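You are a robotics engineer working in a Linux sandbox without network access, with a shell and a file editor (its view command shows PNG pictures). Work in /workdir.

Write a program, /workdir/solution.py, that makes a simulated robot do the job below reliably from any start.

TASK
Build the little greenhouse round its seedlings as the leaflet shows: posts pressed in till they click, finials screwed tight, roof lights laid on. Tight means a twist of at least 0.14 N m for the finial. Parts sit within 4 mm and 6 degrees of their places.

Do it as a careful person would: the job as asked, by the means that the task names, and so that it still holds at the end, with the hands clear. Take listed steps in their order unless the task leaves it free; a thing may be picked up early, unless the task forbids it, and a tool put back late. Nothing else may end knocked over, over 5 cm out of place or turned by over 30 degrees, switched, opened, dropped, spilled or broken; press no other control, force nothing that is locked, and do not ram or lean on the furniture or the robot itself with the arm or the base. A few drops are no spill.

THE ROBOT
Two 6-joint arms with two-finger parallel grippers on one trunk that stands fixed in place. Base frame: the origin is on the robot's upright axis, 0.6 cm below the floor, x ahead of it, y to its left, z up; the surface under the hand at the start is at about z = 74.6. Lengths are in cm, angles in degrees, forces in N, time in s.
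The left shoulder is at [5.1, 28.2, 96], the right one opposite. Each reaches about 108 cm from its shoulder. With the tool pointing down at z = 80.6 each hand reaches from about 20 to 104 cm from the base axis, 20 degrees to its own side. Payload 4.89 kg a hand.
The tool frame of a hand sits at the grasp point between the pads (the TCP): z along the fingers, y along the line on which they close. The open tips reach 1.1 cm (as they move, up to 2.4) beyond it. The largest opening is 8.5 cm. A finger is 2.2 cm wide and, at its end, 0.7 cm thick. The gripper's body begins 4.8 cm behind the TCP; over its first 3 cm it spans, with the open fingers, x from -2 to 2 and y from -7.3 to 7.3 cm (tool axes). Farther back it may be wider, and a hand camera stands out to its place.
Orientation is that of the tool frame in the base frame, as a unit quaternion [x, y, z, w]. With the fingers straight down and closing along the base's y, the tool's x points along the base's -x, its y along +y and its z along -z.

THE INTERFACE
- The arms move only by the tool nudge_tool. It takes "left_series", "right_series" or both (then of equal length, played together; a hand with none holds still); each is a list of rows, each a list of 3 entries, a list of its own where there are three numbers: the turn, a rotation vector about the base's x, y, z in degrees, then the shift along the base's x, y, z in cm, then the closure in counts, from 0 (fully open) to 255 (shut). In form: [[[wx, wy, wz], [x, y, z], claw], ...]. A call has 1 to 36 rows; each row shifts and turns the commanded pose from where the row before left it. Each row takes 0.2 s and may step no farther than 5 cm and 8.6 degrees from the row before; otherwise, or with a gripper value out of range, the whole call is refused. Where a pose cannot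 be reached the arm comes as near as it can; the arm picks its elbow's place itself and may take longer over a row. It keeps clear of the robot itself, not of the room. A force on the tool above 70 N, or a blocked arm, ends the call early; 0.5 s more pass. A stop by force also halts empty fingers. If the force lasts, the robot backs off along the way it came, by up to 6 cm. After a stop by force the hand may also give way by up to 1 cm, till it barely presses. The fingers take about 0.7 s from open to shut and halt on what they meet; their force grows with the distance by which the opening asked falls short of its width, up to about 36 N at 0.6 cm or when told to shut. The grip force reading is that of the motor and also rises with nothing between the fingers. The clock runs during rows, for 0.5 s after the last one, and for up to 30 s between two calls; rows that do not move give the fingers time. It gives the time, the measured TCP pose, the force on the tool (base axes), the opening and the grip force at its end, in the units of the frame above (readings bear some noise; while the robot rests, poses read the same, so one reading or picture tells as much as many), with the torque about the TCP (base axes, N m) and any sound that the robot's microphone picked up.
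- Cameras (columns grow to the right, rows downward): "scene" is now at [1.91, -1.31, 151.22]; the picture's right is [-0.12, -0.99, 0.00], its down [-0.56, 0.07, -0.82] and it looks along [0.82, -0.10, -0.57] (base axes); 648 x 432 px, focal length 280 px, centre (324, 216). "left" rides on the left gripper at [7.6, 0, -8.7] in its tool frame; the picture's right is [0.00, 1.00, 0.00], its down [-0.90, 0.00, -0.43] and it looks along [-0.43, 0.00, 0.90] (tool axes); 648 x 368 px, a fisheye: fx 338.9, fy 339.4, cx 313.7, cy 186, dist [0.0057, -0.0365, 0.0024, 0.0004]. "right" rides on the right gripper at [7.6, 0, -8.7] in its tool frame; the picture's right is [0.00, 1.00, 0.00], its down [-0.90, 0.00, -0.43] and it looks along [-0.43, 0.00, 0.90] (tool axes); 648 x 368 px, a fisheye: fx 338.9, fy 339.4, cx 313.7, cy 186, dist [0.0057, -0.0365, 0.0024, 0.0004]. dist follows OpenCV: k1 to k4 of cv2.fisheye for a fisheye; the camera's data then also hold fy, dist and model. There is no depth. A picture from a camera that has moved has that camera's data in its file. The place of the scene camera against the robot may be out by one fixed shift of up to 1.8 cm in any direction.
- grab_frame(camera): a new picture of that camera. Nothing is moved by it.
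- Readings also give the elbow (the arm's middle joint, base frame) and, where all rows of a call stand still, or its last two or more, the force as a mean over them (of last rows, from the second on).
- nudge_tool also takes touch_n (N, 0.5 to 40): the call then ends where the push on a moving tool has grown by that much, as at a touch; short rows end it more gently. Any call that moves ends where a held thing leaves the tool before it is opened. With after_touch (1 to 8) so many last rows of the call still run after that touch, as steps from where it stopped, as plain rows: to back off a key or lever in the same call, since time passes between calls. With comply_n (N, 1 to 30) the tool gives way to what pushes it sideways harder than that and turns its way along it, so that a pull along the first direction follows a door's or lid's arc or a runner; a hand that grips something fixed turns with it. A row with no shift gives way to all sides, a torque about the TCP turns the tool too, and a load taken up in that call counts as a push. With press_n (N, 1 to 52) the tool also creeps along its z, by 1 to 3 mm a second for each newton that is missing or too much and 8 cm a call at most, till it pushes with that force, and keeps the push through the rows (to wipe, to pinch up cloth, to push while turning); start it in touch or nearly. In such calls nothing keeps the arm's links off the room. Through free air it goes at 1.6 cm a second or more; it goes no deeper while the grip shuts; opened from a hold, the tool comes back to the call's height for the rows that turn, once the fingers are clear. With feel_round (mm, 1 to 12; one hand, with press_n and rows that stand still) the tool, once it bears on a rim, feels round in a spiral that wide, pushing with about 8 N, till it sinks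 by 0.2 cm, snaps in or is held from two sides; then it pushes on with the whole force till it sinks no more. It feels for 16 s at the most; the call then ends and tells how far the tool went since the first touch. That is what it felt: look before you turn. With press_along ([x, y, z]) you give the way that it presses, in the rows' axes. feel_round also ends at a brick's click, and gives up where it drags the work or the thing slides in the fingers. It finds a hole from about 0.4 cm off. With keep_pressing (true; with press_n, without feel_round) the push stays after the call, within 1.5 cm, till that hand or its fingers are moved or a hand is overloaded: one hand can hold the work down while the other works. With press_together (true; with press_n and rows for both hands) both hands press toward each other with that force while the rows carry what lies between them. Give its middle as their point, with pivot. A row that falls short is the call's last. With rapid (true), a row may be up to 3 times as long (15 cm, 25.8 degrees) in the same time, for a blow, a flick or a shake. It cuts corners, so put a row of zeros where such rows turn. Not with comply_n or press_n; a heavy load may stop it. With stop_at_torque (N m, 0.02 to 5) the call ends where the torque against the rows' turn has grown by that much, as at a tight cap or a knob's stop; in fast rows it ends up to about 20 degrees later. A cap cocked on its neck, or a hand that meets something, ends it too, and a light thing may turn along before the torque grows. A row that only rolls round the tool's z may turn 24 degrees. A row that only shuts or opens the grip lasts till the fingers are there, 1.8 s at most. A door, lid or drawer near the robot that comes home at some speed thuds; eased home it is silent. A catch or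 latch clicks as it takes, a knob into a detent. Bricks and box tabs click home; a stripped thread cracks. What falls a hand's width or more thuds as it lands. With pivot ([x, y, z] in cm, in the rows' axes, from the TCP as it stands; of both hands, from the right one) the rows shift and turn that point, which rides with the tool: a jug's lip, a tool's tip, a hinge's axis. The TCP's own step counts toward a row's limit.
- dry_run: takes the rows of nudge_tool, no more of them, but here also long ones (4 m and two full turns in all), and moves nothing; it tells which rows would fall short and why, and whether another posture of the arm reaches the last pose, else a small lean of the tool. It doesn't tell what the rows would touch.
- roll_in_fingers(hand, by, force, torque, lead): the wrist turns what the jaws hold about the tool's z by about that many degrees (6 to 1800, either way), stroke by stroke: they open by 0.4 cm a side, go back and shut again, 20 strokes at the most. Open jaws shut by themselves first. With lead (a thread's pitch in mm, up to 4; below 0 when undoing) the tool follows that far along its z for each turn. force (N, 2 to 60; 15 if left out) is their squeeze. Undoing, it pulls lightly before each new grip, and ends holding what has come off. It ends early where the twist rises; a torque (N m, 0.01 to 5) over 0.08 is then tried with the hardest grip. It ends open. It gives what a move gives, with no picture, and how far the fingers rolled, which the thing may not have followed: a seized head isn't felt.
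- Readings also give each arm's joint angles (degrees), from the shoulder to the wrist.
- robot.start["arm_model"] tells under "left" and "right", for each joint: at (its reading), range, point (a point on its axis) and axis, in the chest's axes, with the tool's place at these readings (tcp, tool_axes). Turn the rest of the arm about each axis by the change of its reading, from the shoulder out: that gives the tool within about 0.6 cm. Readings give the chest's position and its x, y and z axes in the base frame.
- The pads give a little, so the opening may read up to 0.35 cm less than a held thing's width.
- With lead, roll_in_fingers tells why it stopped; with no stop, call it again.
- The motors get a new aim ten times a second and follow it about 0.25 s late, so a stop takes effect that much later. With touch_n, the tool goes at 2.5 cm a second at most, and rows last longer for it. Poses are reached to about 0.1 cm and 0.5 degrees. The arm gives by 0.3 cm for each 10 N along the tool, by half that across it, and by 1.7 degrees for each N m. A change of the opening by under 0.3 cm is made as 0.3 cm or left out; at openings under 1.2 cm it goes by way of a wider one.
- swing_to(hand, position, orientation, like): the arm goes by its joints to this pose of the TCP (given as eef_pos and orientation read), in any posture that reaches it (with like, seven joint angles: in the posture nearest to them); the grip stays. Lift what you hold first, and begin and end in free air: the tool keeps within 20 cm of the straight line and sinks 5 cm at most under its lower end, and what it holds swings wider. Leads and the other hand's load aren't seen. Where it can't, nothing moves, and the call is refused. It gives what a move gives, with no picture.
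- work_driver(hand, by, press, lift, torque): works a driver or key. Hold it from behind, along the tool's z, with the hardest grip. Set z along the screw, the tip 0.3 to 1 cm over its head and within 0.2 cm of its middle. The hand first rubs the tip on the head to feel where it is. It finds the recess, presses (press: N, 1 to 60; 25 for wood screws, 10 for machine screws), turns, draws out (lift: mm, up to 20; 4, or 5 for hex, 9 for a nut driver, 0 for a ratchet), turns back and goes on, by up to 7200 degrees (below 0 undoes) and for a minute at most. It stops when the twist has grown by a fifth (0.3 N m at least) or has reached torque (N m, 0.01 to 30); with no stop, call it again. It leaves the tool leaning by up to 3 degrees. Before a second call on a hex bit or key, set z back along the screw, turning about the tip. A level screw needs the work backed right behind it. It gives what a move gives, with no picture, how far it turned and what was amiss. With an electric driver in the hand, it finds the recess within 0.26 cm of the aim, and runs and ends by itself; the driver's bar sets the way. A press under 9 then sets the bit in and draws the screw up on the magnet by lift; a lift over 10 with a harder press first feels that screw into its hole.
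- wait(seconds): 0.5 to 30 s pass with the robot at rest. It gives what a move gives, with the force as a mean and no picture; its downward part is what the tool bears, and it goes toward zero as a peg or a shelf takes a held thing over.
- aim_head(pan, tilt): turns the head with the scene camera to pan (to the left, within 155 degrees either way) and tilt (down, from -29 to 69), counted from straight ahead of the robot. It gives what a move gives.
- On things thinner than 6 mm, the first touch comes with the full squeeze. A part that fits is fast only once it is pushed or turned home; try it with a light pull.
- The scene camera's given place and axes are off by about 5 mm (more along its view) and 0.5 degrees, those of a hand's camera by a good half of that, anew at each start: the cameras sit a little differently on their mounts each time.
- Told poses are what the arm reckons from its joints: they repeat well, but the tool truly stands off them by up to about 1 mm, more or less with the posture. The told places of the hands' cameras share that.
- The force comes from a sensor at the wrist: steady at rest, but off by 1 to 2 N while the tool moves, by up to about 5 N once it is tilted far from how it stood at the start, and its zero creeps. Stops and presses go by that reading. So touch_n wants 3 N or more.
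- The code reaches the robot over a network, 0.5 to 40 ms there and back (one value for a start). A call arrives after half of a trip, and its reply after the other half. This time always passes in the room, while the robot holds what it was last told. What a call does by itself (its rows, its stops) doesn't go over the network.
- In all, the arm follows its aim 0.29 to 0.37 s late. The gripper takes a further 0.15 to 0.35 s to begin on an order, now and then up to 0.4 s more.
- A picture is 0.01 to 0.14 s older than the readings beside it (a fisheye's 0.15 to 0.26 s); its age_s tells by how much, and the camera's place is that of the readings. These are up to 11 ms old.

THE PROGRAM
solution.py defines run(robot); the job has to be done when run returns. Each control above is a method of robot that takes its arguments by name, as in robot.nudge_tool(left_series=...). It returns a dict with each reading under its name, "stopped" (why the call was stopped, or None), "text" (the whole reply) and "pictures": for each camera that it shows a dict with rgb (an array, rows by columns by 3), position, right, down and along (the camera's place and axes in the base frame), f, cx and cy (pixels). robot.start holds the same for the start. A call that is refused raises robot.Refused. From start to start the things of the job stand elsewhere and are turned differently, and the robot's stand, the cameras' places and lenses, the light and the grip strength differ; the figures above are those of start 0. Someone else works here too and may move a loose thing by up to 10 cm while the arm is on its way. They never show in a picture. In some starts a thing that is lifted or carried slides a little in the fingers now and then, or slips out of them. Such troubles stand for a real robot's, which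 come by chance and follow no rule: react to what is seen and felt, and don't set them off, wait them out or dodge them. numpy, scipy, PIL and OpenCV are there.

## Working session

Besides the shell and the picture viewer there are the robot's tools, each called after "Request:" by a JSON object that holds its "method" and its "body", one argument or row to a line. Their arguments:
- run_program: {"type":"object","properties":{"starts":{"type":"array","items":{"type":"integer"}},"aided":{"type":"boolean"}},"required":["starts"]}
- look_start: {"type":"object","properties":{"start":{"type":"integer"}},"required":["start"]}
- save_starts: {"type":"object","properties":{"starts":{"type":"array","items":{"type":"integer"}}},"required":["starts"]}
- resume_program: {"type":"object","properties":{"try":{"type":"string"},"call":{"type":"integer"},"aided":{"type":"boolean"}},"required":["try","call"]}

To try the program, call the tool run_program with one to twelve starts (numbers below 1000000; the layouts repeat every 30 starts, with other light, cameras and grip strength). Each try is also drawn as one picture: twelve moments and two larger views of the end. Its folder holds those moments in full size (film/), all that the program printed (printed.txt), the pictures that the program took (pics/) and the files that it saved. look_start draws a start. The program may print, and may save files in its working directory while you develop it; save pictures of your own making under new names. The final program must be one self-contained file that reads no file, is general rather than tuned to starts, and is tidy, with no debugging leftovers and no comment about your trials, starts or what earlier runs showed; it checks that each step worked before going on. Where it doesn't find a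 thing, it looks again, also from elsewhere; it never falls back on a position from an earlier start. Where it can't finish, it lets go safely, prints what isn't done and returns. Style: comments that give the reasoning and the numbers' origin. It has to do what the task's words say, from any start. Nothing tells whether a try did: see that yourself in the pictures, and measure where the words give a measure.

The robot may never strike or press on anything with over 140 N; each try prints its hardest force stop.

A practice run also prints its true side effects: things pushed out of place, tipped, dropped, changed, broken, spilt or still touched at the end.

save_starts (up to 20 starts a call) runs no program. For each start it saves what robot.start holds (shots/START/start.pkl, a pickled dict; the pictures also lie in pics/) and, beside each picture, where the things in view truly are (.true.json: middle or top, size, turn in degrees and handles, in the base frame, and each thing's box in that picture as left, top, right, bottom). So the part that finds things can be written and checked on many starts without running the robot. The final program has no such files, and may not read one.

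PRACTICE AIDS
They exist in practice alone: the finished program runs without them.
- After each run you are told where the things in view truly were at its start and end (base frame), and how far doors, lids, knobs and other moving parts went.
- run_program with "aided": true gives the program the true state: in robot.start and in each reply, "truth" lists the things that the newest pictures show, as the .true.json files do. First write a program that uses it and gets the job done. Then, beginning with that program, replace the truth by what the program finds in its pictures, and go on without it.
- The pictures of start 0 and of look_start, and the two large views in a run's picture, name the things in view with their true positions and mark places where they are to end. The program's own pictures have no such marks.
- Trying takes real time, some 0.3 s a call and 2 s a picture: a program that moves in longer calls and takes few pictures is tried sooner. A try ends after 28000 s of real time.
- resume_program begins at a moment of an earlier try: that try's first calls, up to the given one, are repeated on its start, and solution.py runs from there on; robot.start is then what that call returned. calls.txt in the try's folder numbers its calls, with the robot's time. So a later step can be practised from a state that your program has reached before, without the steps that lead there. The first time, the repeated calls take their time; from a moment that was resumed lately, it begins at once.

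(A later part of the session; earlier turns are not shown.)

```bash
cd /workdir && ls && wc -l src/*.py && cat dev/seg.sh && dev/seg.sh 027_start245 380 500 200
```

```text
dev
pics
runs
shots
solution.py
src
start0
view
   15 src/00_head.py
  100 src/10_geometry.py
  142 src/20_shapes.py
  175 src/30_edges.py
   64 src/35_fallen.py
  203 src/40_search.py
  178 src/50_arm.py
  385 src/60_plan.py
  524 src/70_job.py
 1786 total
#!/bin/bash
awk -v a=$2 -v b=$3 '/^[0-9]/{n=$1} n>=a && n<=b' /workdir/runs/$1/log.txt | grep -av '^[0-9]* look' | sed -e 's/+- \[[^]]*\]//' -e "s/{'touch_n': \([0-9]*\)}/tn\1/" -e 's/stopped in row \([0-9]*\) ([a-z]* hand): /r\1 /' -e 's/  */ /g' -e 's/\[ /[/g' -e 's/, / /g' -e 's/ T \[[^]]*\]//' -e 's/ t [0-9.]* p/ p/' -e 's/nudge //' -e 's/share //' | cut -c1-${4:-150}
380 l 3 [-0.07 -0.84 -1.71] 255 p [75.94 -8.9 91.44] F [-0.3 0.4 -0.8] w 1.8
381 l 14 [0.01 -0.03 -1.98] 255 tn4 p [75.95 -8.94 90.12] F [-0.6 1.4 -1.0] w 1.8 r13 TOUCH
gauge gable 0.0625482204568868
382 l 3 [0.15 -1.71 0.6 ] 255 p [76.08 -10.61 90.7] F [-0.9 1.2 -0.5] w 1.8
 fit 383 gable held [0.07 -0. 0. 0.01 0.23 -0.04] 0.89/0.91 of 61
 fit 383 plinth [0.05 0.12 0. 0. 0. 0.36] 0.70/0.63 of 457
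 fit 383 plinth [0.05 0.12 0. 0. 0. 0.37] 0.70/0.63 of 457
384 l 2 [-0.16 2.46 -0.18] 255 p [75.95 -8.2 90.52] F [0.2 -0.3 -1.2] w 1.8
385 l 1 [-0.03 0.05 0. ] 255 p [75.87 -8.09 90.49] F [0.1 0.2 -1.1] w 1.8
386 l 1 [0.05 -0.06 0.03] 255 p [75.94 -8.2 90.55] F [-0.4 -0.2 -0.7] w 1.8
387 l 1 [-0.02 0.05 -0.03] 255 p [75.96 -8.09 90.54] F [-0.4 0.4 -0.9] w 1.8
388 l 7 [-0.03 -0.06 -1.02] 255 tn4 p [75.94 -8.15 89.94] F [-0.4 1.1 0.0] w 1.8 r7 TOUCH
height 0.6092442322517542
389 l 5 [-0.01 0.01 -1.42] 255 tn10 p [75.94 -8.15 89.94] F [-0.4 0.7 0.4] w 1.8 r4 TOUCH
390 l 2 [0. 0. 0.] 255 {'press_n': 8 'feel_round': 3 'press_along': [0 0 -1]} p [75.8 -8.02 89.87] F [-2.4 -2.1 8.4] w 1.8 the left tool went since the first touch: [-0.18 0.15 -0.05]
391 l 2 [0. 0. 0.5] 255 p [75.89 -7.97 89.9] F [-1.3 -1.2 0.7] w 1.8
392 l 8 [0. 0. -1.6] 255 tn6 p [75.88 -7.96 89.9] F [-0.2 0.2 -0.3] w 1.8 r4 TOUCH
height 0.578134847797088
393 l 4 [0.04 -0.19 3.22] 255 p [75.92 -8.01 93.06] F [-0.6 0.7 -0.9] w 1.8
 fit 394 gable held [-0.08 0.02 -0.31 -0.09 -0.4 0.16] 0.70/0.50 of 72
 fit 394 gable held [-0.07 0.03 -0.08 -0.12 0.09 0.23] 0.84/0.80 of 75
 fit 394 gable held [-0.04 0.03 0.13 -0.1 0.32 0.2 ] 0.77/0.68 of 80
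 fit 394 gable held [-0. 0.03 0.07 -0.1 0.5 0.22] 0.58/0.14 of 81
 fit 394 gable held [0.02 0.02 0.16 -0.08 0.47 0.14] 0.54/0.15 of 85
 fit 394 gable held [-0.08 0.03 -0.43 -0.22 -0.28 0.43] 0.86/0.81 of 75
 fit 394 plinth [0.08 -0. 0. 0. 0. -1.87] 0.74/0.69 of 390
 fit 394 plinth [0.08 -0. 0. 0. 0. -1.88] 0.74/0.69 of 390
395 l 2 [-0.03 -0.83 -1.1 ] 255 p [75.89 -8.91 91.96] F [-0.4 1.1 -1.1] w 1.8
396 l 14 [0. 0.08 -2. ] 255 tn4 p [75.91 -8.76 90.71] F [-0.3 0.5 0.2] w 1.8 r12 TOUCH
gauge gable 0.15740274962732026
397 l 3 [0.09 -1.79 0.6 ] 255 p [75.94 -10.54 91.31] F [0.0 1.4 -1.4] w 1.8
 fit 398 gable held [0.05 -0.01 0. 0.06 -0.48 -0.19] 0.89/0.86 of 92
 fit 398 plinth [0.07 0.09 0. 0. 0. 0.35] 0.79/0.69 of 469
399 l 2 [-0.01 2.48 -0.2 ] 255 p [75.97 -8.11 91.12] F [-0.8 0.6 -0.3] w 1.8
400 l 1 [-0.04 0.05 -0.01] 255 p [75.97 -8.03 91.12] F [-1.0 1.1 -0.5] w 1.8
401 l 7 [-0.04 -0.03 -1.01] 255 tn4 p [75.87 -8.04 90.12] F [0.0 1.0 -0.6] w 1.8
402 l 5 [0.06 -0.01 -0.71] 255 tn4 p [75.89 -8.07 90.0] F [-0.3 1.2 0.8] w 1.8 r5 TOUCH
height 0.09287483966862453
height 0.09287483966862453
>> let_go plinth[76.67 1.88 73.14]
403 l 1 [0. 0. 0.] 171 p [75.9 -8.07 90.0] F [-0.1 0.8 -0.1] w 2.81
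404 l 4 [0. 0. 4.5] 171 p [75.89 -8.06 94.5] F [0.1 0.8 -0.8] w 2.81
405 l 9 [2.67 15.13 11.91] 0 p [78.56 7.06 106.41] F [-0.4 0.5 -0.8] w 8.52
 fit 406 plinth [0.01 -0.09 -0.06 0. 0. 0.12] 0.76/0.76 of 657
 fit 406 plinth [0.06 -0.09 -0.3 0. 0. 0.03] 0.79/0.76 of 655
inspect gable
 fit 406 gable [0.06 0.01 -0.06 0.24 0.42 0.12] 0.86/0.72 of 119
## checkpoint 406 w
>> install gable [9.8 0. 12.4]|90
>> grasp gable[58.2 33.27 73.11] left tilt 0 cost 0.4
407 l 15 [-20.58 27.69 -21.45] 159 p [58.1 34.78 84.97] F [-0.5 0.7 -0.8] w 3.16
 fit 408 gable [-0.01 0.17 0. 0. 0. 0.07] 1.00/1.00 of 134
409 l 3 [-0.13 0.14 -3.51] 159 p [57.93 34.95 81.41] F [0.6 0.6 0.1] w 3.16
 fit 410 gable [-0. 0.01 0. 0. 0. -0.03] 0.92/0.87 of 134
411 l 2 [0.04 -0.02 0.05] 159 p [57.95 34.9 81.44] F [-0.2 0.7 -1.0] w 3.16
412 l 12 [0.02 0.03 -4.48] 159 tn4 p [57.99 34.91 77.0] F [0.3 1.6 0.1] w 3.16
413 l 1 [0. 0. 0.] 255 p [57.99 34.91 77.0] F [0.3 1.5 0.2] w 1.8
414 l 5 [0. 0. 4.5] 255 p [58.0 34.9 81.53] F [0.0 0.2 -1.1] w 1.8
>> insert [9.8 0. 12.4]|90
415 l 16 [16.45 -23.49 11.66] 255 p [74.49 11.38 93.19] F [-0.3 1.1 -1.2] w 1.8
 fit 416 gable held [-0.08 -0.03 0.01 -0.09 0.25 0.17] 0.87/0.76 of 70
 fit 416 plinth [-0.11 0. 0. 0. 0. 0.31] 0.70/0.66 of 311
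 fit 416 plinth [-0.11 0.01 0. 0. 0. 0.31] 0.70/0.66 of 311
417 l 3 [-0.08 -0.62 -1.61] 255 p [74.42 10.72 91.57] F [-0.8 1.0 -0.5] w 1.8
418 l 14 [-0. 0.05 -1.99] 255 tn4 p [74.41 10.72 90.5] F [-0.1 1.0 0.2] w 1.8 r11 TOUCH
gauge gable 0.32506544945667026
419 l 3 [0.14 -1.67 0.61] 255 p [74.52 9.06 91.09] F [-0.1 1.2 -0.7] w 1.8
 fit 420 gable held [0.04 0.02 0. -0.04 -0.72 0.03] 0.78/0.83 of 73
 fit 420 gable held [0.03 0.01 0.03 -0.2 -1.01 -0.01] 0.78/0.77 of 73
 fit 420 plinth [0.09 0.03 0. 0. 0. -0.53] 0.67/0.59 of 407
 fit 420 plinth [0.09 0.02 0. 0. 0. -0.55] 0.67/0.60 of 409
421 l 2 [-0.01 2.41 -0.18] 255 p [74.53 11.42 90.88] F [-0.7 0.9 -0.7] w 1.8
422 l 1 [-0.02 0.05 0.03] 255 p [74.53 11.5 90.95] F [-0.3 0.8 -1.3] w 1.8
423 l 1 [-0.02 -0.03 -0.04] 255 p [74.53 11.48 90.83] F [-0.4 0.8 -1.5] w 1.8
424 l 7 [-0.01 -0.01 -0.92] 255 tn4 p [74.56 11.46 89.97] F [0.1 0.4 -0.7] w 1.8
425 l 6 [-0.04 0.01 -0.76] 255 tn4 p [74.48 11.48 89.85] F [-0.5 0.9 -0.9] w 1.8 r5 TOUCH
height 0.147297105163247
height 0.147297105163247
>> let_go plinth[76.66 1.82 73.08]
426 l 1 [0. 0. 0.] 171 p [74.48 11.48 89.84] F [-0.5 0.6 -0.4] w 2.75
427 l 4 [0. 0. 4.5] 171 p [74.47 11.49 94.28] F [-0.3 1.5 -0.8] w 2.81
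428 l 9 [2.7 15.07 12.11] 0 p [77.23 26.59 106.38] F [-0.3 0.8 -0.6] w 8.52
 fit 429 plinth [0.03 -0.03 -0.01 0. 0. 0.25] 0.83/0.79 of 632
inspect gable
 fit 429 gable [-0.02 0.03 -0.02 -0.25 0.07 -0.35] 0.89/0.79 of 117
## checkpoint 429 w
>> install beam [0. 0. 17.1]|0
>> set_aside beam[63.81 -6.28 73.11] [76.69 1.79 73.08]|94 
>> grasp beam[63.81 -6.28 73.11] left tilt 0 cost 2.3
430 l 18 [-12.41 -42.82 -22.55] 141 p [64.7 -16.28 83.85] F [-0.1 1.0 -0.4] w 3.84
 fit 431 beam [0.07 0.11 0. 0. 0. -0.06] 0.77/0.70 of 48
 fit 431 beam [0.07 0.11 0. 0. 0. -0.08] 0.77/0.68 of 48
432 l 3 [0.18 0.16 -3.52] 141 p [64.93 -16.17 80.39] F [-0.3 0.9 -0.2] w 3.84
 fit 433 beam [-0.03 -0.04 0. 0. 0. -0.07] 0.81/0.78 of 48
434 l 2 [-0.1 0.01 -0.06] 141 p [64.84 -16.17 80.25] F [-0.2 0.6 -0.5] w 3.84
435 l 12 [-0.01 0.01 -4.42] 141 tn4 p [64.85 -16.14 75.82] F [-0.3 1.0 0.4] w 3.84
436 l 1 [0. 0. 0.] 255 p [64.85 -16.14 75.81] F [-0.7 1.2 0.9] w 2.4
437 l 5 [0. 0. 4.5] 255 p [64.85 -16.16 80.38] F [0.6 0.9 -1.0] w 2.4
>> put_down [63.01 -11.52 73.11]|96
438 l 5 [-0.71 -5.27 -1.57] 255 p [64.09 -21.43 78.83] F [0.1 1.2 -0.8] w 2.4
439 l 1 [0.05 -0. -0.52] 255 p [64.21 -21.41 78.26] F [-0.3 1.3 0.3] w 2.4
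440 l 4 [-0.07 -0.02 -1.95] 255 tn4 p [64.07 -21.49 76.29] F [0.0 1.4 -0.5] w 2.4
441 l 7 [0.07 0.06 -0.98] 255 tn4 p [64.1 -21.43 75.83] F [-0.8 1.3 0.5] w 2.4 r7 TOUCH
>> let_go 
442 l 1 [0. 0. 0.] 153 p [64.09 -21.43 75.82] F [-0.3 1.6 0.0] w 3.43
443 l 4 [0. 0. 4.5] 153 p [64.06 -21.42 80.32] F [0.2 0.8 0.0] w 3.43
>> grasp beam[63.01 -11.52 73.11] left tilt 0 cost 0.7
444 l 25 [-0.69 6.72 3.36] 141 p [63.46 -14.6 83.66] F [0.1 0.9 -0.2] w 3.84
 fit 445 beam [-0.09 -0.1 0. 0. 0. 0.31] 0.79/0.74 of 100
446 l 2 [-0.17 -0.2 -3.48] 141 p [63.24 -14.74 80.21] F [-0.3 1.2 -0.8] w 3.84
 fit 447 beam [-0.01 0.04 0. 0. 0. 0.04] 0.76/0.71 of 93
 fit 447 beam [-0.01 0.04 0. 0. 0. 0.04] 0.76/0.70 of 93
448 l 2 [0.05 -0.02 -0.03] 141 p [63.36 -14.86 80.09] F [-0.4 1.4 -0.2] w 3.84
449 l 12 [-0.07 0.1 -4.41] 141 tn4 p [63.18 -14.73 75.71] F [0.2 1.4 -0.7] w 3.84
450 l 1 [0.11 -0.03 -0.03] 141 p [63.32 -14.74 75.63] F [-0.1 0.7 0.0] w 3.84
451 l 1 [0. 0. 0.] 255 p [63.31 -14.74 75.65] F [-0.1 1.2 0.8] w 2.4
452 l 5 [0. 0. 4.5] 255 p [63.31 -14.73 80.16] F [-0.1 0.8 -1.0] w 2.4
>> insert [0. 0. 17.1]|0
453 l 29 [13.09 19.65 17.46] 255 p [76.53 4.84 97.56] F [0.2 1.2 -0.4] w 2.4
 fit 454 beam held [-0.01 -0.07 0.06 -0. 0.23 0.13] 0.61/0.72 of 36
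 fit 454 beam held [-0.05 -0.02 -0. -0. -0.55 0.03] 0.66/0.55 of 42
 fit 454 beam held [-0.04 -0.01 0.06 -0. -0.3 0.01] 0.72/0.57 of 35
 fit 454 beam held [-0.05 0.01 0.09 0. -0.38 -0.04] 0.63/0.53 of 39
 fit 454 beam held [-0.04 0.05 0.08 0.02 0.24 0.03] 0.51/0.44 of 45
 fit 454 beam held [-0.01 -0.05 0.05 0.01 1.73 0.45] 0.80/0.75 of 38
 fit 454 plinth [-0.08 0.05 0. 0. 0. -0.33] 0.87/0.84 of 386
455 l 3 [-0.81 0.12 -1.58] 255 p [75.66 4.97 96.0] F [-0.3 0.4 -0.2] w 2.4
456 l 14 [0.06 -0.01 -2.02] 255 tn4 p [75.65 4.99 94.7] F [0.0 1.1 0.1] w 2.4 r12 TOUCH
gauge beam 0.12648761588613988
457 l 2 [0.75 0.02 0.61] 255 p [76.41 5.01 95.34] F [-0.9 0.8 -1.1] w 2.4
 fit 458 beam held [0.05 0.06 0. 0.01 0.6 -0.02] 0.76/0.78 of 33
 fit 458 beam held [0.05 0.06 0. -0.01 2.51 -0.21] 0.70/0.43 of 37
 fit 458 plinth [0.04 0.02 0. 0. 0. -0.09] 0.89/0.85 of 292
459 l 1 [-0.03 0.08 -0.24] 255 p [76.43 5.1 95.12] F [-0.4 1.3 -0.9] w 2.4
460 l 7 [-0.05 -0.01 -1.02] 255 tn4 p [76.38 5.1 94.02] F [0.0 1.1 -0.3] w 2.4
461 l 12 [0.01 -0. -1.72] 255 tn4 p [76.36 5.13 92.92] F [-0.2 0.8 0.5] w 2.4 r11 TOUCH
height 0.10565785671597894
height 0.10565785671597894
>> let_go plinth[76.64 1.87 73.08]
462 l 1 [0. 0. 0.] 153 p [76.36 5.07 92.93] F [0.1 0.9 -0.1] w 3.4
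463 l 4 [0. 0. 4.5] 153 p [76.36 5.04 97.44] F [-0.4 0.8 -0.7] w 3.4
464 l 14 [1.47 11.79 10.83] 0 p [77.76 16.86 108.25] F [-0.6 1.0 -0.3] w 8.52
 fit 465 plinth [0.02 -0.02 -0.02 0. 0. 0.33] 0.74/0.69 of 782
 fit 465 plinth [0.03 -0.04 -0.07 0. 0. 0.31] 0.73/0.68 of 782
inspect beam
 fit 465 beam [0.05 0.01 -0.08 -0.25 -0.14 -0.31] 0.68/0.70 of 99
 fit 465 beam [0.14 0.11 0.09 -0.75 -0.24 -0.15] 0.67/0.49 of 87
## checkpoint 465 w
>> install finial [-9.8 0. 18.1]|0
>> grasp finial[77.15 -20.27 73.12] right tilt 0 cost 2.3
466 l 16 [-39.76 15.14 -2.25] 0 p [38.0 31.92 106.0] F [0.4 1.4 -0.6] w 8.52
467 r 17 [39.28 11.62 -22.21] 147 p [77.27 -20.3 83.66] F [0.2 0.1 -0.3] w 3.6
 fit 468 finial [0.22 0.17 0. 0. 0. 0.02] 0.84/0.78 of 55
469 r 2 [0.1 0.2 -3.47] 147 p [77.33 -20.08 80.27] F [0.5 0.3 0.1] w 3.6
 fit 470 finial [-0.08 0.01 0. 0. 0. 0.01] 0.83/0.77 of 52
471 r 2 [-0.04 -0.01 -0.08] 147 p [77.34 -20.11 80.17] F [0.7 0.0 0.1] w 3.6
472 r 12 [-0.05 0.02 -4.48] 147 tn4 p [77.37 -20.1 75.7] F [0.7 -0.1 -0.3] w 3.6
473 r 1 [-0.08 0.01 -0.01] 147 p [77.26 -20.11 75.7] F [0.4 -0.2 -0.2] w 3.6
474 r 1 [0. 0. 0.] 255 p [77.27 -20.11 75.7] F [0.4 0.0 0.3] w 2.16
475 r 5 [0. 0. 4.5] 255 p [77.28 -20.1 80.21] F [0.5 0.2 -0.5] w 2.16
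>> insert [-9.8 0. 18.1]|180
476 r 21 [0.04 12.1 17.42] 255 p [77.24 -7.98 97.61] F [0.5 -0.2 -0.5] w 2.12
 fit 477 finial held [0.01 0.01 -0.17 0.01 0. 0. ] 0.71/0.71 of 37
 fit 477 finial held [0.13 0.01 0. 0.01 0. 0. ] 0.77/0.76 of 37
 fit 477 finial held [0.25 0.01 0.18 0.01 0. 0. ] 0.83/0.82 of 38
 fit 477 finial held [0.37 0.01 0.36 0.01 0. 0. ] 0.86/0.84 of 39
 fit 477 plinth [-0.09 0.08 0. 0. 0. 0.31] 0.82/0.78 of 395
478 r 2 [0.77 -0.24 -0.89] 255 p [77.99 -8.19 96.74] F [0.2 0.0 -0.1] w 2.12
479 r 14 [0.02 -0.03 -2.02] 255 tn4 p [78.0 -8.16 94.87] F [0.2 0.3 2.6] w 2.12
480 r 2 [-0.67 -0.12 1.05] 255 p [77.35 -8.3 95.78] F [0.8 0.1 -0.2] w 2.12
 fit 481 finial held [-0.15 -0.01 -0. 0.01 0. 0. ] 0.74/0.75 of 40
 fit 481 finial held [-0.14 -0.01 -0.02 0.16 0. 0. ] 0.69/0.69 of 40
 fit 481 plinth [0.03 0.02 0. 0. 0. -0.19] 0.79/0.78 of 339
482 r 1 [-0.07 0.55 -0.75] 255 p [77.26 -7.77 95.07] F [0.7 0.0 -0.3] w 2.12
483 r 7 [0.02 0.03 -1.04] 255 tn4 p [77.27 -7.74 94.88] F [0.3 0.2 0.7] w 2.12 r5 TOUCH
height 1.1511292572887442
484 r 7 [0.01 -0. -1.95] 255 tn10 p [77.28 -7.74 94.88] F [0.9 0.1 0.1] w 2.12 r4 TOUCH
485 r 2 [0. 0. 0.] 255 {'press_n': 8 'feel_round': 3 'press_along': [0 0 -1]} p [77.24 -7.99 94.56] F [0.6 -1.8 6.9] w 2.12 the right tool went since the first touch: [-0.07 -0.24 -0.33]
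486 r 2 [0. 0. 0.5] 255 p [77.2 -7.99 94.69] F [0.5 0.2 -1.0] w 2.12
487 r 9 [0. 0. -1.7] 255 tn6 p [77.23 -8.0 94.53] F [0.2 0.0 0.7] w 2.12 r5 TOUCH
height 0.8008556291500213
488 r 4 [0.04 0.25 3.1 ] 255 p [77.21 -7.71 97.64] F [0.5 0.4 -1.4] w 2.12
 fit 489 finial held [-0.03 0.04 -0.09 -0. 0. -0. ] 0.88/0.88 of 41
 fit 489 plinth [0.07 -0.06 0. 0. 0. -0.28] 0.31/0.20 of 404
 fit 489 plinth [0.1 -0.06 0. 0. 0. -0.43] 0.32/0.17 of 408
490 r 5 [0. 0. 12.] 255 p [77.22 -7.7 109.65] F [0.6 0.4 -1.6] w 2.12
 fit 491 plinth [0.06 0.01 0. 0. 0. 0.12] 0.26/0.28 of 554
 fit 491 plinth [0.06 0. 0.02 0. 0. 0.11] 0.26/0.26 of 553
!! the plinth is not where it was; trying again
492 wait r 0 {'seconds': 0.5} p [77.21 -7.7 109.63] F [0.6 0.4 -1.6] w 2.12
>> put_down [77.29 -20.09 73.12]|-180 
493 r 16 [0.09 -12.43 -30.84] 255 p [77.3 -20.24 81.54] F [0.1 0.4 -0.5] w 2.12 stops so far: 1 the hardest at 331 N r16 the force on the tool passed its limit at 331 N (the readings are from after th
!! r16 the force on the tool passed its limit at 331 N (the readings are from after the stop); the commanded pose is now the measured one; trying again
494 wait r 0 {'seconds': 0.5} p [77.35 -20.25 81.58] F [0.4 0.2 -1.0] w 2.12 stops so far: 1 the hardest at 331 N
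>> put_down [77.29 -20.09 73.12]|-180 
495 r 4 [-0.05 0.12 -2.79] 255 p [77.56 -20.17 81.25] F [-6.2 -4.2 45.7] w 2.12 stops so far: 1 the hardest at 331 N
496 r 2 [-0.26 0.04 -2.96] 255 p [77.79 -20.14 81.24] F [0.1 -0.8 7.2] w 2.12 stops so far: 2 the hardest at 331 N r2 the force on the tool passed its limit at 99 N (the readings are from after the st
497 r 2 [-0.49 0.01 -2.95] 255 p [77.78 -20.15 81.23] F [-0.4 -1.9 61.1] w 2.12 stops so far: 2 the hardest at 331 N
498 r 2 [-0.48 0.02 -2.94] 255 p [77.89 -20.17 81.23] F [-0.8 0.5 8.4] w 2.12 stops so far: 3 the hardest at 331 N r2 the force on the tool passed its limit at 89 N (the readings are from after the st
499 r 2 [-0.59 0.04 -2.94] 255 p [77.88 -20.18 81.22] F [-1.0 -1.2 63.2] w 2.12 stops so far: 3 the hardest at 331 N
500 r 10 [-0.58 0.05 -4.93] 255 tn4 p [77.97 -20.17 81.23] F [-0.5 0.7 7.6] w 2.12 stops so far: 4 the hardest at 331 N r2 the force on the tool passed its limit at 74 N (the readings are from after t
>> let_go 
```

```bash
cd /workdir && cat src/70_job.py
```

```text
# ---------------------------------------------------------------- the job

KIT = ['beam', 'pane rack', 'post rack'] + 2 * ['gable'] + 2 * ['roof light'] + 5 * ['pot'] + 2 * ['finial']


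class Builder:
    def __init__(self, robot):
        self.scene = Scene()
        self.hands = {name: Hand(robot, name) for name in SIDES}
        self.busy, self.house = 'left', None
        self.lost = None    # a thing that has to be found again before the work goes on
        self.homes = {}     # where things stood before they were slid
        self.outlooks = itertools.cycle(((0, 0), (6, -12), (-6, 12)))
        self.to_do = {kind: list(places) for kind, places in STEPS.items()}

    # ---- getting about

    def travel(self, hand, goal):
        """Goes up, across and down, as low as leaves 2 cm round the hand and its load."""
        points = gripper_points(hand.width, max(hand.width, 8.5 * (1 - hand.closure / 255)))
        if hand.load:
            points = np.vstack([points, apply(hand.load.local, hand.load.shape.rim)])
        things, start, goal = self.scene.others(hand), hand.T, within_reach(hand.side, goal)
        best = -np.inf, None
        for rise, back in sorted(itertools.product(range(0, 27, 3), (0, 8, 16)), key=sum):
            top = min(start[2, 3], goal[2, 3]) + rise
            ends = [within_reach(hand.side, raised(T, max(0, top - T[2, 3]))) for T in (start, goal)]
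            way = [ends[0], *[upright(-back) @ T for T in ends if back], ends[1]]
            least = min(room_round(things, hand.side, T, points)
                        for a, b in zip(way, way[1:]) for T in between(hand.side, a, b, 2))
            best = max(best, (least, way), key=lambda b: b[0])
            if least > 2:
                break
        if best[0] < 0.1:
            raise Trouble('there is no free way')
        hand.move(*best[1], goal)

    def park(self, hand):
        self.travel(hand, parked(hand.side))

    def use(self, name):
        """The hand of that name, with the other one out of its way."""
        if self.busy != name:
            self.park(self.hands['left' if name == 'right' else 'right'])
            self.busy = name
        return self.hands[name]

    def look_at(self, target, distance, name):
        hand = self.use(name)
        for tilt in range(0, 41, 5):
            # The part of the picture that the fingers leave free is centred 14 degrees off the tool's axis.
            T = pose(target, (0, -tilt, 0)) @ DOWN @ pose((0.24 * distance - 7.7, 0, 8.6 - 0.97 * distance))
            while elbow_room(self.scene, hand.side, posture(hand.side, T)[2]) < 2 and abs(T[1, 3]) > 1:
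                T = upright(y=-np.sign(T[1, 3])) @ T
            if posture(hand.side, T)[0] < 79:
                break
        while room_round(self.scene.things[1:], hand.side, T, gripper_points(8.5, 8.5)) < 2:
            T = raised(T, 1)
        hand.closure = 0
        self.travel(hand, T)
        return hand.look()

    # ---- finding the things

    def look_all_over(self):
        """Pictures of the whole table, each time from somewhat other places."""
        rounds = {'right': ((14, 26), (42, 26), (40, 58), (16, 58)), 'left': ((14, 98), (38, 98), (38, 66), (16, 66))}
        corner = self.scene.table.T @ upright(*next(self.outlooks))
        return [self.look_at(apply(corner, (x, y, 0)), 44, name) for name in rounds for x, y in rounds[name]]

    def survey(self):
        scene = self.scene = Scene()
        views, self.busy = [], 'left'
        for x, y in ((60, 22), (52, 28), (70, 20)):
            for hand in self.hands.values():
                hand.move(raised(hand.T, max(0, 104 - hand.T[2, 3])), upright(x, y * hand.side, 110) @ DOWN)
                views.append(hand.look())
            if scene.find_table(views, 74):     # give or take the 1 cm by which the robot's stand varies
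                break
        else:
            raise Trouble('the table is not seen')
        views += self.look_all_over()
        self.house = scene.find_plinth(views)
        if not self.house:
            raise Trouble('the plinth is not seen')
        scene.find_bystanders(views)
        missing = [kind for kind in KIT if not scene.add(kind, views)]
        if missing:
            views += self.look_all_over()
        for kind in missing:
            if not scene.add(kind, views):
                raise Trouble(f'a {kind} is not seen')
        scene.calibrate(views)

    def play_of(self, thing):
        """How far off a thing is likely to be. What doesn't stand on the table top may also lean."""
        lean = 0.6 * bool(thing.parent or thing.T[2, 3] > self.scene.level + 0.4)
        return np.array([0.15, 0.15, 0.03 * (thing is self.house), lean, lean, 0.75])

    def track(self, thing, views):
        if not self.scene.follow(thing, views, self.play_of(thing)):
            self.lost = thing
            raise Trouble(f'the {thing.kind} is not where it was')

    def look_round(self, thing, distance):
        centre = self.scene.area(thing, 1)[0]
        name = 'left' if centre[1] > 0 else 'right'
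        return [self.look_at(centre + (x * distance, y, 0), distance, name) for x, y in ((0, 0), (-0.2, 12), (0.15, -12))]

    def search(self, thing, views):
        """Looks for a thing near where it was, then all over the table; a closer look has to bear out the find."""
        scene, before = self.scene, thing.T
        for within in (18, None):
            for seek in (scene.seek, scene.seek_fallen)[:1 + (thing.kind in STEPS)]:
                close = seek(thing, views, within) and self.look_round(thing, 24 + thing.shape.radius)
                if close and seek(thing, close, 3):
                    if thing.kind in STEPS:
                        bed_down(scene, thing)
                        tell_ends(scene, thing, close)
                    return True
                thing.T = before
            views = within and self.look_all_over()

    def find_again(self, thing):
        """Looks from three sides at where a thing was, and measures all that stands there."""
        scene, views = self.scene, self.look_round(thing, 44)
        near = [t for t in scene.others(thing) if norm((t.middle - thing.middle)[:2]) < 18
                and t.kind in HANDLING and t.parent is not self.house]

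        def gone(t):
            lean = 2 * self.play_of(t)[3]
            seen = scene.follow(t, views, (0.15, 0.15, 0 if t.parent else 0.1 * lean, lean, lean, 1))
            if t.kind in STEPS and not t.parent:
                bed_down(scene, t)
            return not seen

        # From this far off, a toppled finial looks like a standing one.
        missing, rack = [t for t in [*near, thing] if gone(t) or t is thing and t.kind == 'finial'], thing.parent
        for other in missing:
            if other is not thing and not other.parent:
                scene.seek(other, views, 12)    # it may only be hidden, and will be looked for in its turn
        if thing not in missing:
            return
        if rack and set(family(rack, scene.things)[1:]) <= set(missing) and self.search(rack, views):
            if scene.follow(thing, [self.hands[self.busy].look()], self.play_of(thing)):
                return
        thing.attach(None)
        if not self.search(thing, views):
            thing.attach(rack)
            raise Trouble(f'a {thing.kind} is not seen')

    # ---- handling

    def grasp(self, part, carry):
        """Shuts the fingers on a part, and returns the hand."""
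        hand, grasp, width = self.use(carry.arm), carry.take_turn @ carry.grasp.T, carry.grasp.width
        before = part.T @ grasp
        way_out = unit((0, 0, 1) - before[2, 1] * before[:3, 1])     # upward between the pads
        part.tried.append(carry.choice)
        hand.ask_for(width + 1.4)
        self.travel(hand, pose(8 * way_out) @ before)
        # The part may be moved while the hand is on its way, so it looks again just before going in.
        for _ in range(2):
            self.track(part, [hand.look()])
            goal = part.T @ grasp
            if norm((goal - before)[:3, 3]) > 0.8:
                raise Trouble(f'the {part.kind} has moved')
            hand.move(within_reach(hand.side, pose(APPROACH * way_out) @ goal))
        self.lost = part
        if not hand.feel(goal, 0.4):
            hand.settle(goal, within=0.08)
        if norm((hand.T - goal)[:3, 3]) > 0.5:
            hand.move(pose(4 * way_out) @ hand.T)
            raise Trouble(f'the arm meets something on its way to the {part.kind}')
        hand.open_to(0)
        if abs(hand.width - width) > min(0.35, width / 2):
            self.let_go(hand)
            raise Trouble(f'the fingers have missed the {part.kind}')
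        self.lost = None
        return hand

    def pick_up(self, part, carry):
        hand = self.grasp(part, carry)
        start, rack = hand.origin = part.T @ carry.take_turn, part.parent
        # The pads centre the part between them and square it with their faces.
        off = inv(hand.T) @ start @ carry.grasp.T
        part.parent, hand.load = hand, part
        part.local = hand.grip = pose(off[:3, 3] * (1, 0, 1), turn_of(off) * (0, 1, 0)) @ inv(carry.grasp.T)
        # A part that leans in its rack is straightened, or it would jam there and take the rack along.
        straight = upright(*part.T[:3, 3], yaw_of(part.T)) @ inv(part.local) if part.kind in RACKED and not part.toppled else hand.T
        # A pane that sits wrong in the house has to be drawn out of its grooves.
        lift = APPROACH if rack else max(APPROACH, HANDLING[part.kind].entry + 1)
        hand.move(straight, within_reach(hand.side, raised(straight, lift)), step=1.5)
        return hand

    def let_go(self, hand, parent=None):
        if hand.load:
            hand.load.attach(parent)
        hand.load = hand.origin = None
        if hand.closure == 255:
            hand.open_to(hand.width + 1)
        hand.move(within_reach(hand.side, raised(hand.T, APPROACH)), step=1.5)

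    def put_down(self, hand, spot, parent=None):
        part = hand.load
        goal = spot @ inv(part.local)
        self.travel(hand, raised(goal, 3))
        hand.settle(within_reach(hand.side, raised(goal, 2.5)), within=0.1)
        hand.feel(raised(goal, 0.5), 0.5) or hand.feel(raised(goal, -0.5))
        if parent and (hand.T - goal)[2, 3] > 0.6:
            hand.feel_in(2)
        self.let_go(hand, parent)
        part.T = spot

    def recover(self):
        """After a step that failed: frees the hand, and finds what has got lost."""
        hand = self.hands[self.busy]
        part, origin = hand.load, hand.origin
        if part:
            hand.order('wait', seconds=0.5)     # by now emptied fingers have shut
            if hand.empty or not origin:
                self.lost = part
                self.let_go(hand)
                if origin and norm((part.T - origin[0])[:2, 3]) < 2:
                    part.parent, part.T = origin[1], origin[0]
                elif origin:    # till it is found it counts as under the table, where it hides nothing
                    part.T = upright(*part.T[:2, 3], self.scene.level - 20)
            else:
                self.put_down(hand, *origin)
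        if self.lost:
            self.find_again(self.lost)
            self.lost = None

    def persist(self, step, *args):
        for tries_left in reversed(range(8)):
            try:
                self.recover()
                return step(*args)
            except Trouble as trouble:
                print(f'{trouble}; {"trying again" if tries_left else "giving up"}')
                if not tries_left:
                    raise GivenUp(trouble) from None

    # ---- making room and bringing things within reach

    def drag(self, part):
        """Draws a fallen part out of a spot where the fingers don't fit beside it."""
        self.lost = part
        plan = part.toppled and drag_for(self.scene, part)
        if not plan:
            raise Trouble(f'the {part.kind} cannot be brought within reach')
        arm, start, end = plan
        hand = self.use(arm)
        hand.ask_for(0)
        self.travel(hand, raised(start, 3))
        hand.settle(raised(start, 1.5), within=0.1)
        hand.feel(raised(start, -0.8))
        hand.play(between(hand.side, hand.T, end @ inv(start) @ hand.T, 0.3), press_n=4, press_along=[0, 0, -1])
        hand.move(raised(hand.T, APPROACH), step=1.5)

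    def set_aside(self, part, site, places, avoid):
        spot, fallen = spare_place(self.scene, part, site, places, avoid), part.toppled
        if spot is None:
            self.drag(part)
        else:
            carry = Carry(self.scene, part, part.T, spot, busy=self.busy)
            self.put_down(self.pick_up(part, carry), spot @ carry.put_turn)
            if not part.toppled:
                part.T = upright(*spot[:2, 3], self.scene.level, yaw_of(part.T))
        if fallen:      # it may have rolled, or fallen over again
            self.lost = part
            self.recover()

    def slide(self, thing, handle, site):
        """Slides the plinth or the pane rack over the table, after clearing its way."""
        if site is None:
            raise Trouble(f'there is no room to move the {thing.kind}')
        if np.allclose(site, thing.T):
            return
        met, swept = in_the_way(self.scene, thing, site)
        for part in met:
            self.persist(self.set_aside, part, site if thing is self.house else self.house.T, STEPS[part.kind], swept)
        carry = Carry(self.scene, handle, handle.T, site @ inv(thing.T) @ handle.T, slide=True, busy=self.busy)
        if carry.cost == np.inf:
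            raise Trouble(f'there is no room to take hold of the {thing.kind}')
        hand = self.grasp(handle, carry)
        self.homes.setdefault(thing, thing.T)
        thing.attach(hand)
        hand.load = thing
        blocked = hand.feel(site @ inv(thing.local), 0.5, 15)
        self.let_go(hand)
        self.find_again(thing)
        if blocked or norm((thing.T - site)[:3, 3]) > 1.2 or abs(yaw_of(inv(site) @ thing.T)) > 6:
            raise Trouble(f'the {thing.kind} does not slide')

    def place_plinth(self):
        self.slide(self.house, self.house, building_site(self.scene, self.house))

    def clear_site(self):
        """Sets aside, while there is room to take them, the parts that the frame would stand in the way of."""
        for part in [t for t in self.scene.things if t.kind in STEPS and not t.parent]:
            now, later = (Carry(scene, part, part.T, part.T).cost
                          for scene in (self.scene, in_its_turn(self.scene, part.kind, self.house.T)))
            if later > now + 3:
                with contextlib.suppress(GivenUp):      # it may yet be got at when its turn comes
                    self.persist(self.set_aside, part, self.house.T, STEPS[part.kind], footprint(self.scene, [self.house]))

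    def place_rack(self, kind, places):
        spare = self.stock('short pane')
        racked = [pane for pane in spare if pane.parent]
        if not racked or not all(pane.parent for pane in self.stock(kind)):
            return
        handle = min(racked, key=lambda pane: pane.local[1, 3])
        rack = handle.parent
        home = self.homes.get(rack, rack.T)
        self.slide(rack, handle, rack_site(self.scene, handle, home, self.stock(kind), self.house.T @ places, len(spare) == 1))

    # ---- building

    def stock(self, kind):
        return [t for t in self.scene.all(kind) if t.parent is not self.house]

    def measure(self, hand, gauged=False):
        """One picture shows both the house and the held part, so the camera's errors drop out. Says
        whether the part is still about where the fingers took it."""
        view, part, here = hand.look(), hand.load, hand.T
        part.local = hand.grip
        # A part can only pivot between the pads and slide along them, which its weight makes it do downward.
        pads = here @ upright(z=1.3)
        pads[:3, 0] = unit(np.cross(pads[:3, 1], (0, 0, 1)))
        pads[:3, 2] = np.cross(pads[:3, 0], pads[:3, 1])
        sag, sags = (0.01, ()) if gauged else (0.12, (0.35, 0.7, 1.05, 1.4))
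        # A pane is held far off its middle; a finial has to stay on the tool's axis.
        pivot = 2.5 if 'pane' in part.kind else 0 if part.kind == 'finial' else 1
        seen = self.scene.follow(part, [view], (0.1, 0.04, sag, 0.15, pivot, 0.15), pads, sags)
        if not self.scene.follow(self.house, [view], (0.15, 0.15, 0, 0, 0, 0.75)):
            # Close up, the play between the roof's parts can spoil the match.
            hand.move(within_reach(hand.side, raised(here, 12)))
            self.track(self.house, [hand.look()])
            hand.move(here, step=2)
        return seen

    def insert(self, hand, place):
        """Lowers the held part into its place, till it is felt to have gone all the way."""
        part = hand.load
        entry, pane = HANDLING[part.kind].entry, 'pane' in part.kind
        gauged = part.kind not in ('pot', 'roof light')                 # these two have play to spare
        # A finial's thread takes it 0.6 above home; pots and panes slide the last bit by their own weight.
        rest = 0.77 if part.kind == 'finial' else 0.6 if pane or part.kind == 'pot' else 0.3
        way_in = unit(place[:3, 2] + (0, 0, 1))                         # a roof light has to pass the beam
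        foot = part.shape.corners[part.shape.corners[:, 2] < 0.1]

        def goal(height, lean=np.eye(4)):
            return within_reach(hand.side, self.house.T @ pose(height * way_in) @ place @ lean @ inv(part.local))

        def height():
            return (part.T - self.house.T @ place)[2, 3]

        self.travel(hand, goal(entry + 3))
        for _ in range(3):
            seen = self.measure(hand)
            if gauged:
                # The camera looks along the way that parts slide in the fingers. So the part is first stood
                # on the rim beside its place: that tells how low it hangs, and how far it has to go.
                beside = upright(y=0.68) @ dipped(part.kind, 0, 0.8 * pane)
                hand.move(goal(entry + (1.4 if seen else 3), beside), step=1.5)
                if hand.feel(goal(entry - 0.6, beside)):
                    log('gauge', part.kind, height() - entry - beside[2, 3])
                    part.T = raised(part.T, entry + beside[2, 3] - height())
                    hand.grip = part.local
            if gauged or seen:
                # A gable would hide both its posts from the camera if it were right over them.
                hand.move(goal(entry + 0.6, upright(y=2.4 * (part.kind == 'gable'))), step=1.5)
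            if not self.measure(hand, gauged):
                raise Trouble(f'the {part.kind} has slid in the fingers')
            hand.settle(goal(entry + 0.4), apply(part.local, foot))
            if pane:
                # A pane has 1 mm of play along its length. So the corner that is seen dips into its groove
                # with room to spare, and is pushed lightly home there before the other one comes down.
                hand.move(goal(entry + 0.25, dipped(part.kind, -0.17, 0.8)))
                if not hand.feel(goal(entry - 0.4, dipped(part.kind, -0.17, 0.8))) or height() < entry + 0.25:
                    hand.move(goal(entry - 0.4, dipped(part.kind, 0.1, 0.8)))
                    hand.feel(goal(entry - 0.5, dipped(part.kind, 0.1, 0)))
                    if not hand.feel(goal(entry - 0.8)) or height() < entry - 0.3:
                        hand.feel(goal(0.5), 0.5, 8)
            elif not hand.feel(goal(entry - 0.6)):
                hand.feel(goal(-0.5))
            # A firmer push gets past chamfers and friction; failing that, the hand feels round for the way in.
            # A pane that stands on a post would only pivot in the fingers.
            for _ in range(0 if pane and height() > entry - 0.3 else 3):
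                before = height()
                log('height', height())
                if before > 0.3:
                    hand.feel(goal(-0.8), 0.3, 10)
                if before - height() < 0.15:
                    break
            if height() > rest and not pane:
                hand.feel_in(entry)
            log('height', height())
            if height() < rest + 0.3 * (not gauged):
                return
            hand.move(goal(entry + 3), step=1.5)
        raise Trouble(f'the {part.kind} does not go in')

    def press_home(self, hand):
        for force in (22, 32, 40):
            if 'snap' not in hand.sounds and not hand.feel(raised(hand.T, -3.5), 0.25, force):
                break       # it gives way in the fingers
        if 'snap' not in hand.sounds:
            hand.move(within_reach(hand.side, raised(hand.T, APPROACH)), step=1)
            raise Trouble('the post does not click')

    def screw_tight(self, hand):
        """The thread has six turns of 1 mm, so a twist that rises before five are done means a jam."""
        part, start, turns = hand.load, hand.T, 0
        hand.load = None    # the fingers open between the strokes
        for _ in range(6):
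            # 0.2 N m leaves the wrist sensor's error of 0.03 well above the 0.14 asked for.
            reply = hand.order('roll_in_fingers', hand=hand.name, by=800, force=20, torque=0.2, lead=1)
            turns += reply['fingers rolled'] / 360
            tight = 'torque asked for' in str(reply['stopped'])
            if hand.width < 1.6:    # the bare stud is 0.6 cm thick
                hand.open_to(3)
                hand.load, hand.origin = part, None
                raise Trouble('the finial has fallen off')
            hand.ask_for(hand.width)
            if tight:
                break
            hand.settle(raised(start, 0.15 - 0.1 * min(turns, 6)), within=0.08)
        if not (tight and turns > 5):
            for _ in range(4):
                if hand.order('roll_in_fingers', hand=hand.name, by=-900, force=30, lead=-1)['stopped']:
                    break
            hand.open_to(0)
        hand.load = part
        if not (tight and turns > 5):
            raise Trouble('the finial does not screw tight')

    def inspect(self, hand, part, place):
        """Looks from the side, where a part that rides up at one end shows it; in doubt, from more sides."""
        views = []
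        for offset in ((0, 15 * hand.side, 0), (-12, 0, 0), (0, -15 * hand.side, 0)):
            part.local = place
            views.append(self.look_at(part.middle + offset, 27, hand.name))
            self.scene.follow(self.house, views, self.play_of(self.house))
            log('inspect', part.kind)
            seen = self.scene.follow(part, views, (0.05, 0.05, 0.15, 0.5, 1, 0.3), part.T)
            off = apply(part.local, part.shape.corners) - apply(place, part.shape.corners)
            # A pot can only ride up on its seat's rim, 1.2 cm high; other parts even on a gable's lip, 0.65 cm high.
            ledge = 1.2 if part.kind == 'pot' else 0.65
            if seen and norm(off.mean(0)) < 0.56 * ledge and norm(off, axis=1).max() < 0.92 * ledge:
                part.local = place
                return
        part.attach(None)
        self.lost = part
        raise Trouble(f'the {part.kind} does not sit right')

    def install(self, kind, place):
        def best():
            goal, parts = self.house.T @ place, self.stock(kind)
            astray = [part for part in parts if part.toppled or norm((part.T - goal)[:2, 3]) < 2.5]
            return min(((Carry(self.scene, part, part.T, goal, building=True, busy=self.busy), part)
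                        for part in astray or parts), key=lambda pair: pair[0].cost)

        carry, part = best()
        for _ in range(6):      # to make room round it, to turn it, to stand it up, and to bring it nearer
            if carry.cost == np.inf and not part.parent:
                first = first_to_move(self.scene, part)
                places = [place] if first is part else STEPS[first.kind]
                self.set_aside(first, self.house.T, places, footprint(self.scene, [self.house]))
                carry, part = best()
        if carry.cost == np.inf:
            self.lost = part
            raise Trouble(f'the {kind} cannot be brought to its place')
        hand = self.pick_up(part, carry)
        hand.sounds = ''
        self.insert(hand, place @ carry.put_turn)
        if kind == 'post':
            self.press_home(hand)
        if kind == 'finial':
            self.screw_tight(hand)
        self.let_go(hand, self.house)
        part.local = place
        if kind not in ('post', 'finial'):
            self.inspect(hand, part, place)

    def build(self):
        self.persist(self.survey)
        self.persist(self.place_plinth)
        for kind, places in self.to_do.items():
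            if kind == 'post':
                self.clear_site()
            if kind != 'pot':
                # The far places come first: nothing is in front of them yet, and the rack may still be turned.
                places.sort(key=lambda place: -norm((self.house.T @ place)[:3, 3] - arm_base(1)))
            while places:
                if 'pane' in kind:
                    self.persist(self.place_rack, kind, np.array(places))
                self.persist(self.install, kind, places[0])
                del places[0]

    def finish(self):
        """Puts down what a hand may still hold, and takes the hands clear."""
        hand = self.hands[self.busy]
        with contextlib.suppress(Trouble):
            self.recover()
        with contextlib.suppress(Trouble):
            if hand.load:
                hand.feel(raised(hand.T, -30), 0.5)
                self.let_go(hand)
        with contextlib.suppress(Trouble):
            self.park(hand)


def run(robot):
    builder = Builder(robot)
    try:
        builder.build()
        print('The greenhouse is built.')
    except GivenUp as trouble:
        left = ', '.join(f'{len(places)} x {kind}' for kind, places in builder.to_do.items() if places)
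        print(f'Not finished, since {trouble}. Still to be fitted: {left}.')
    builder.finish()
```

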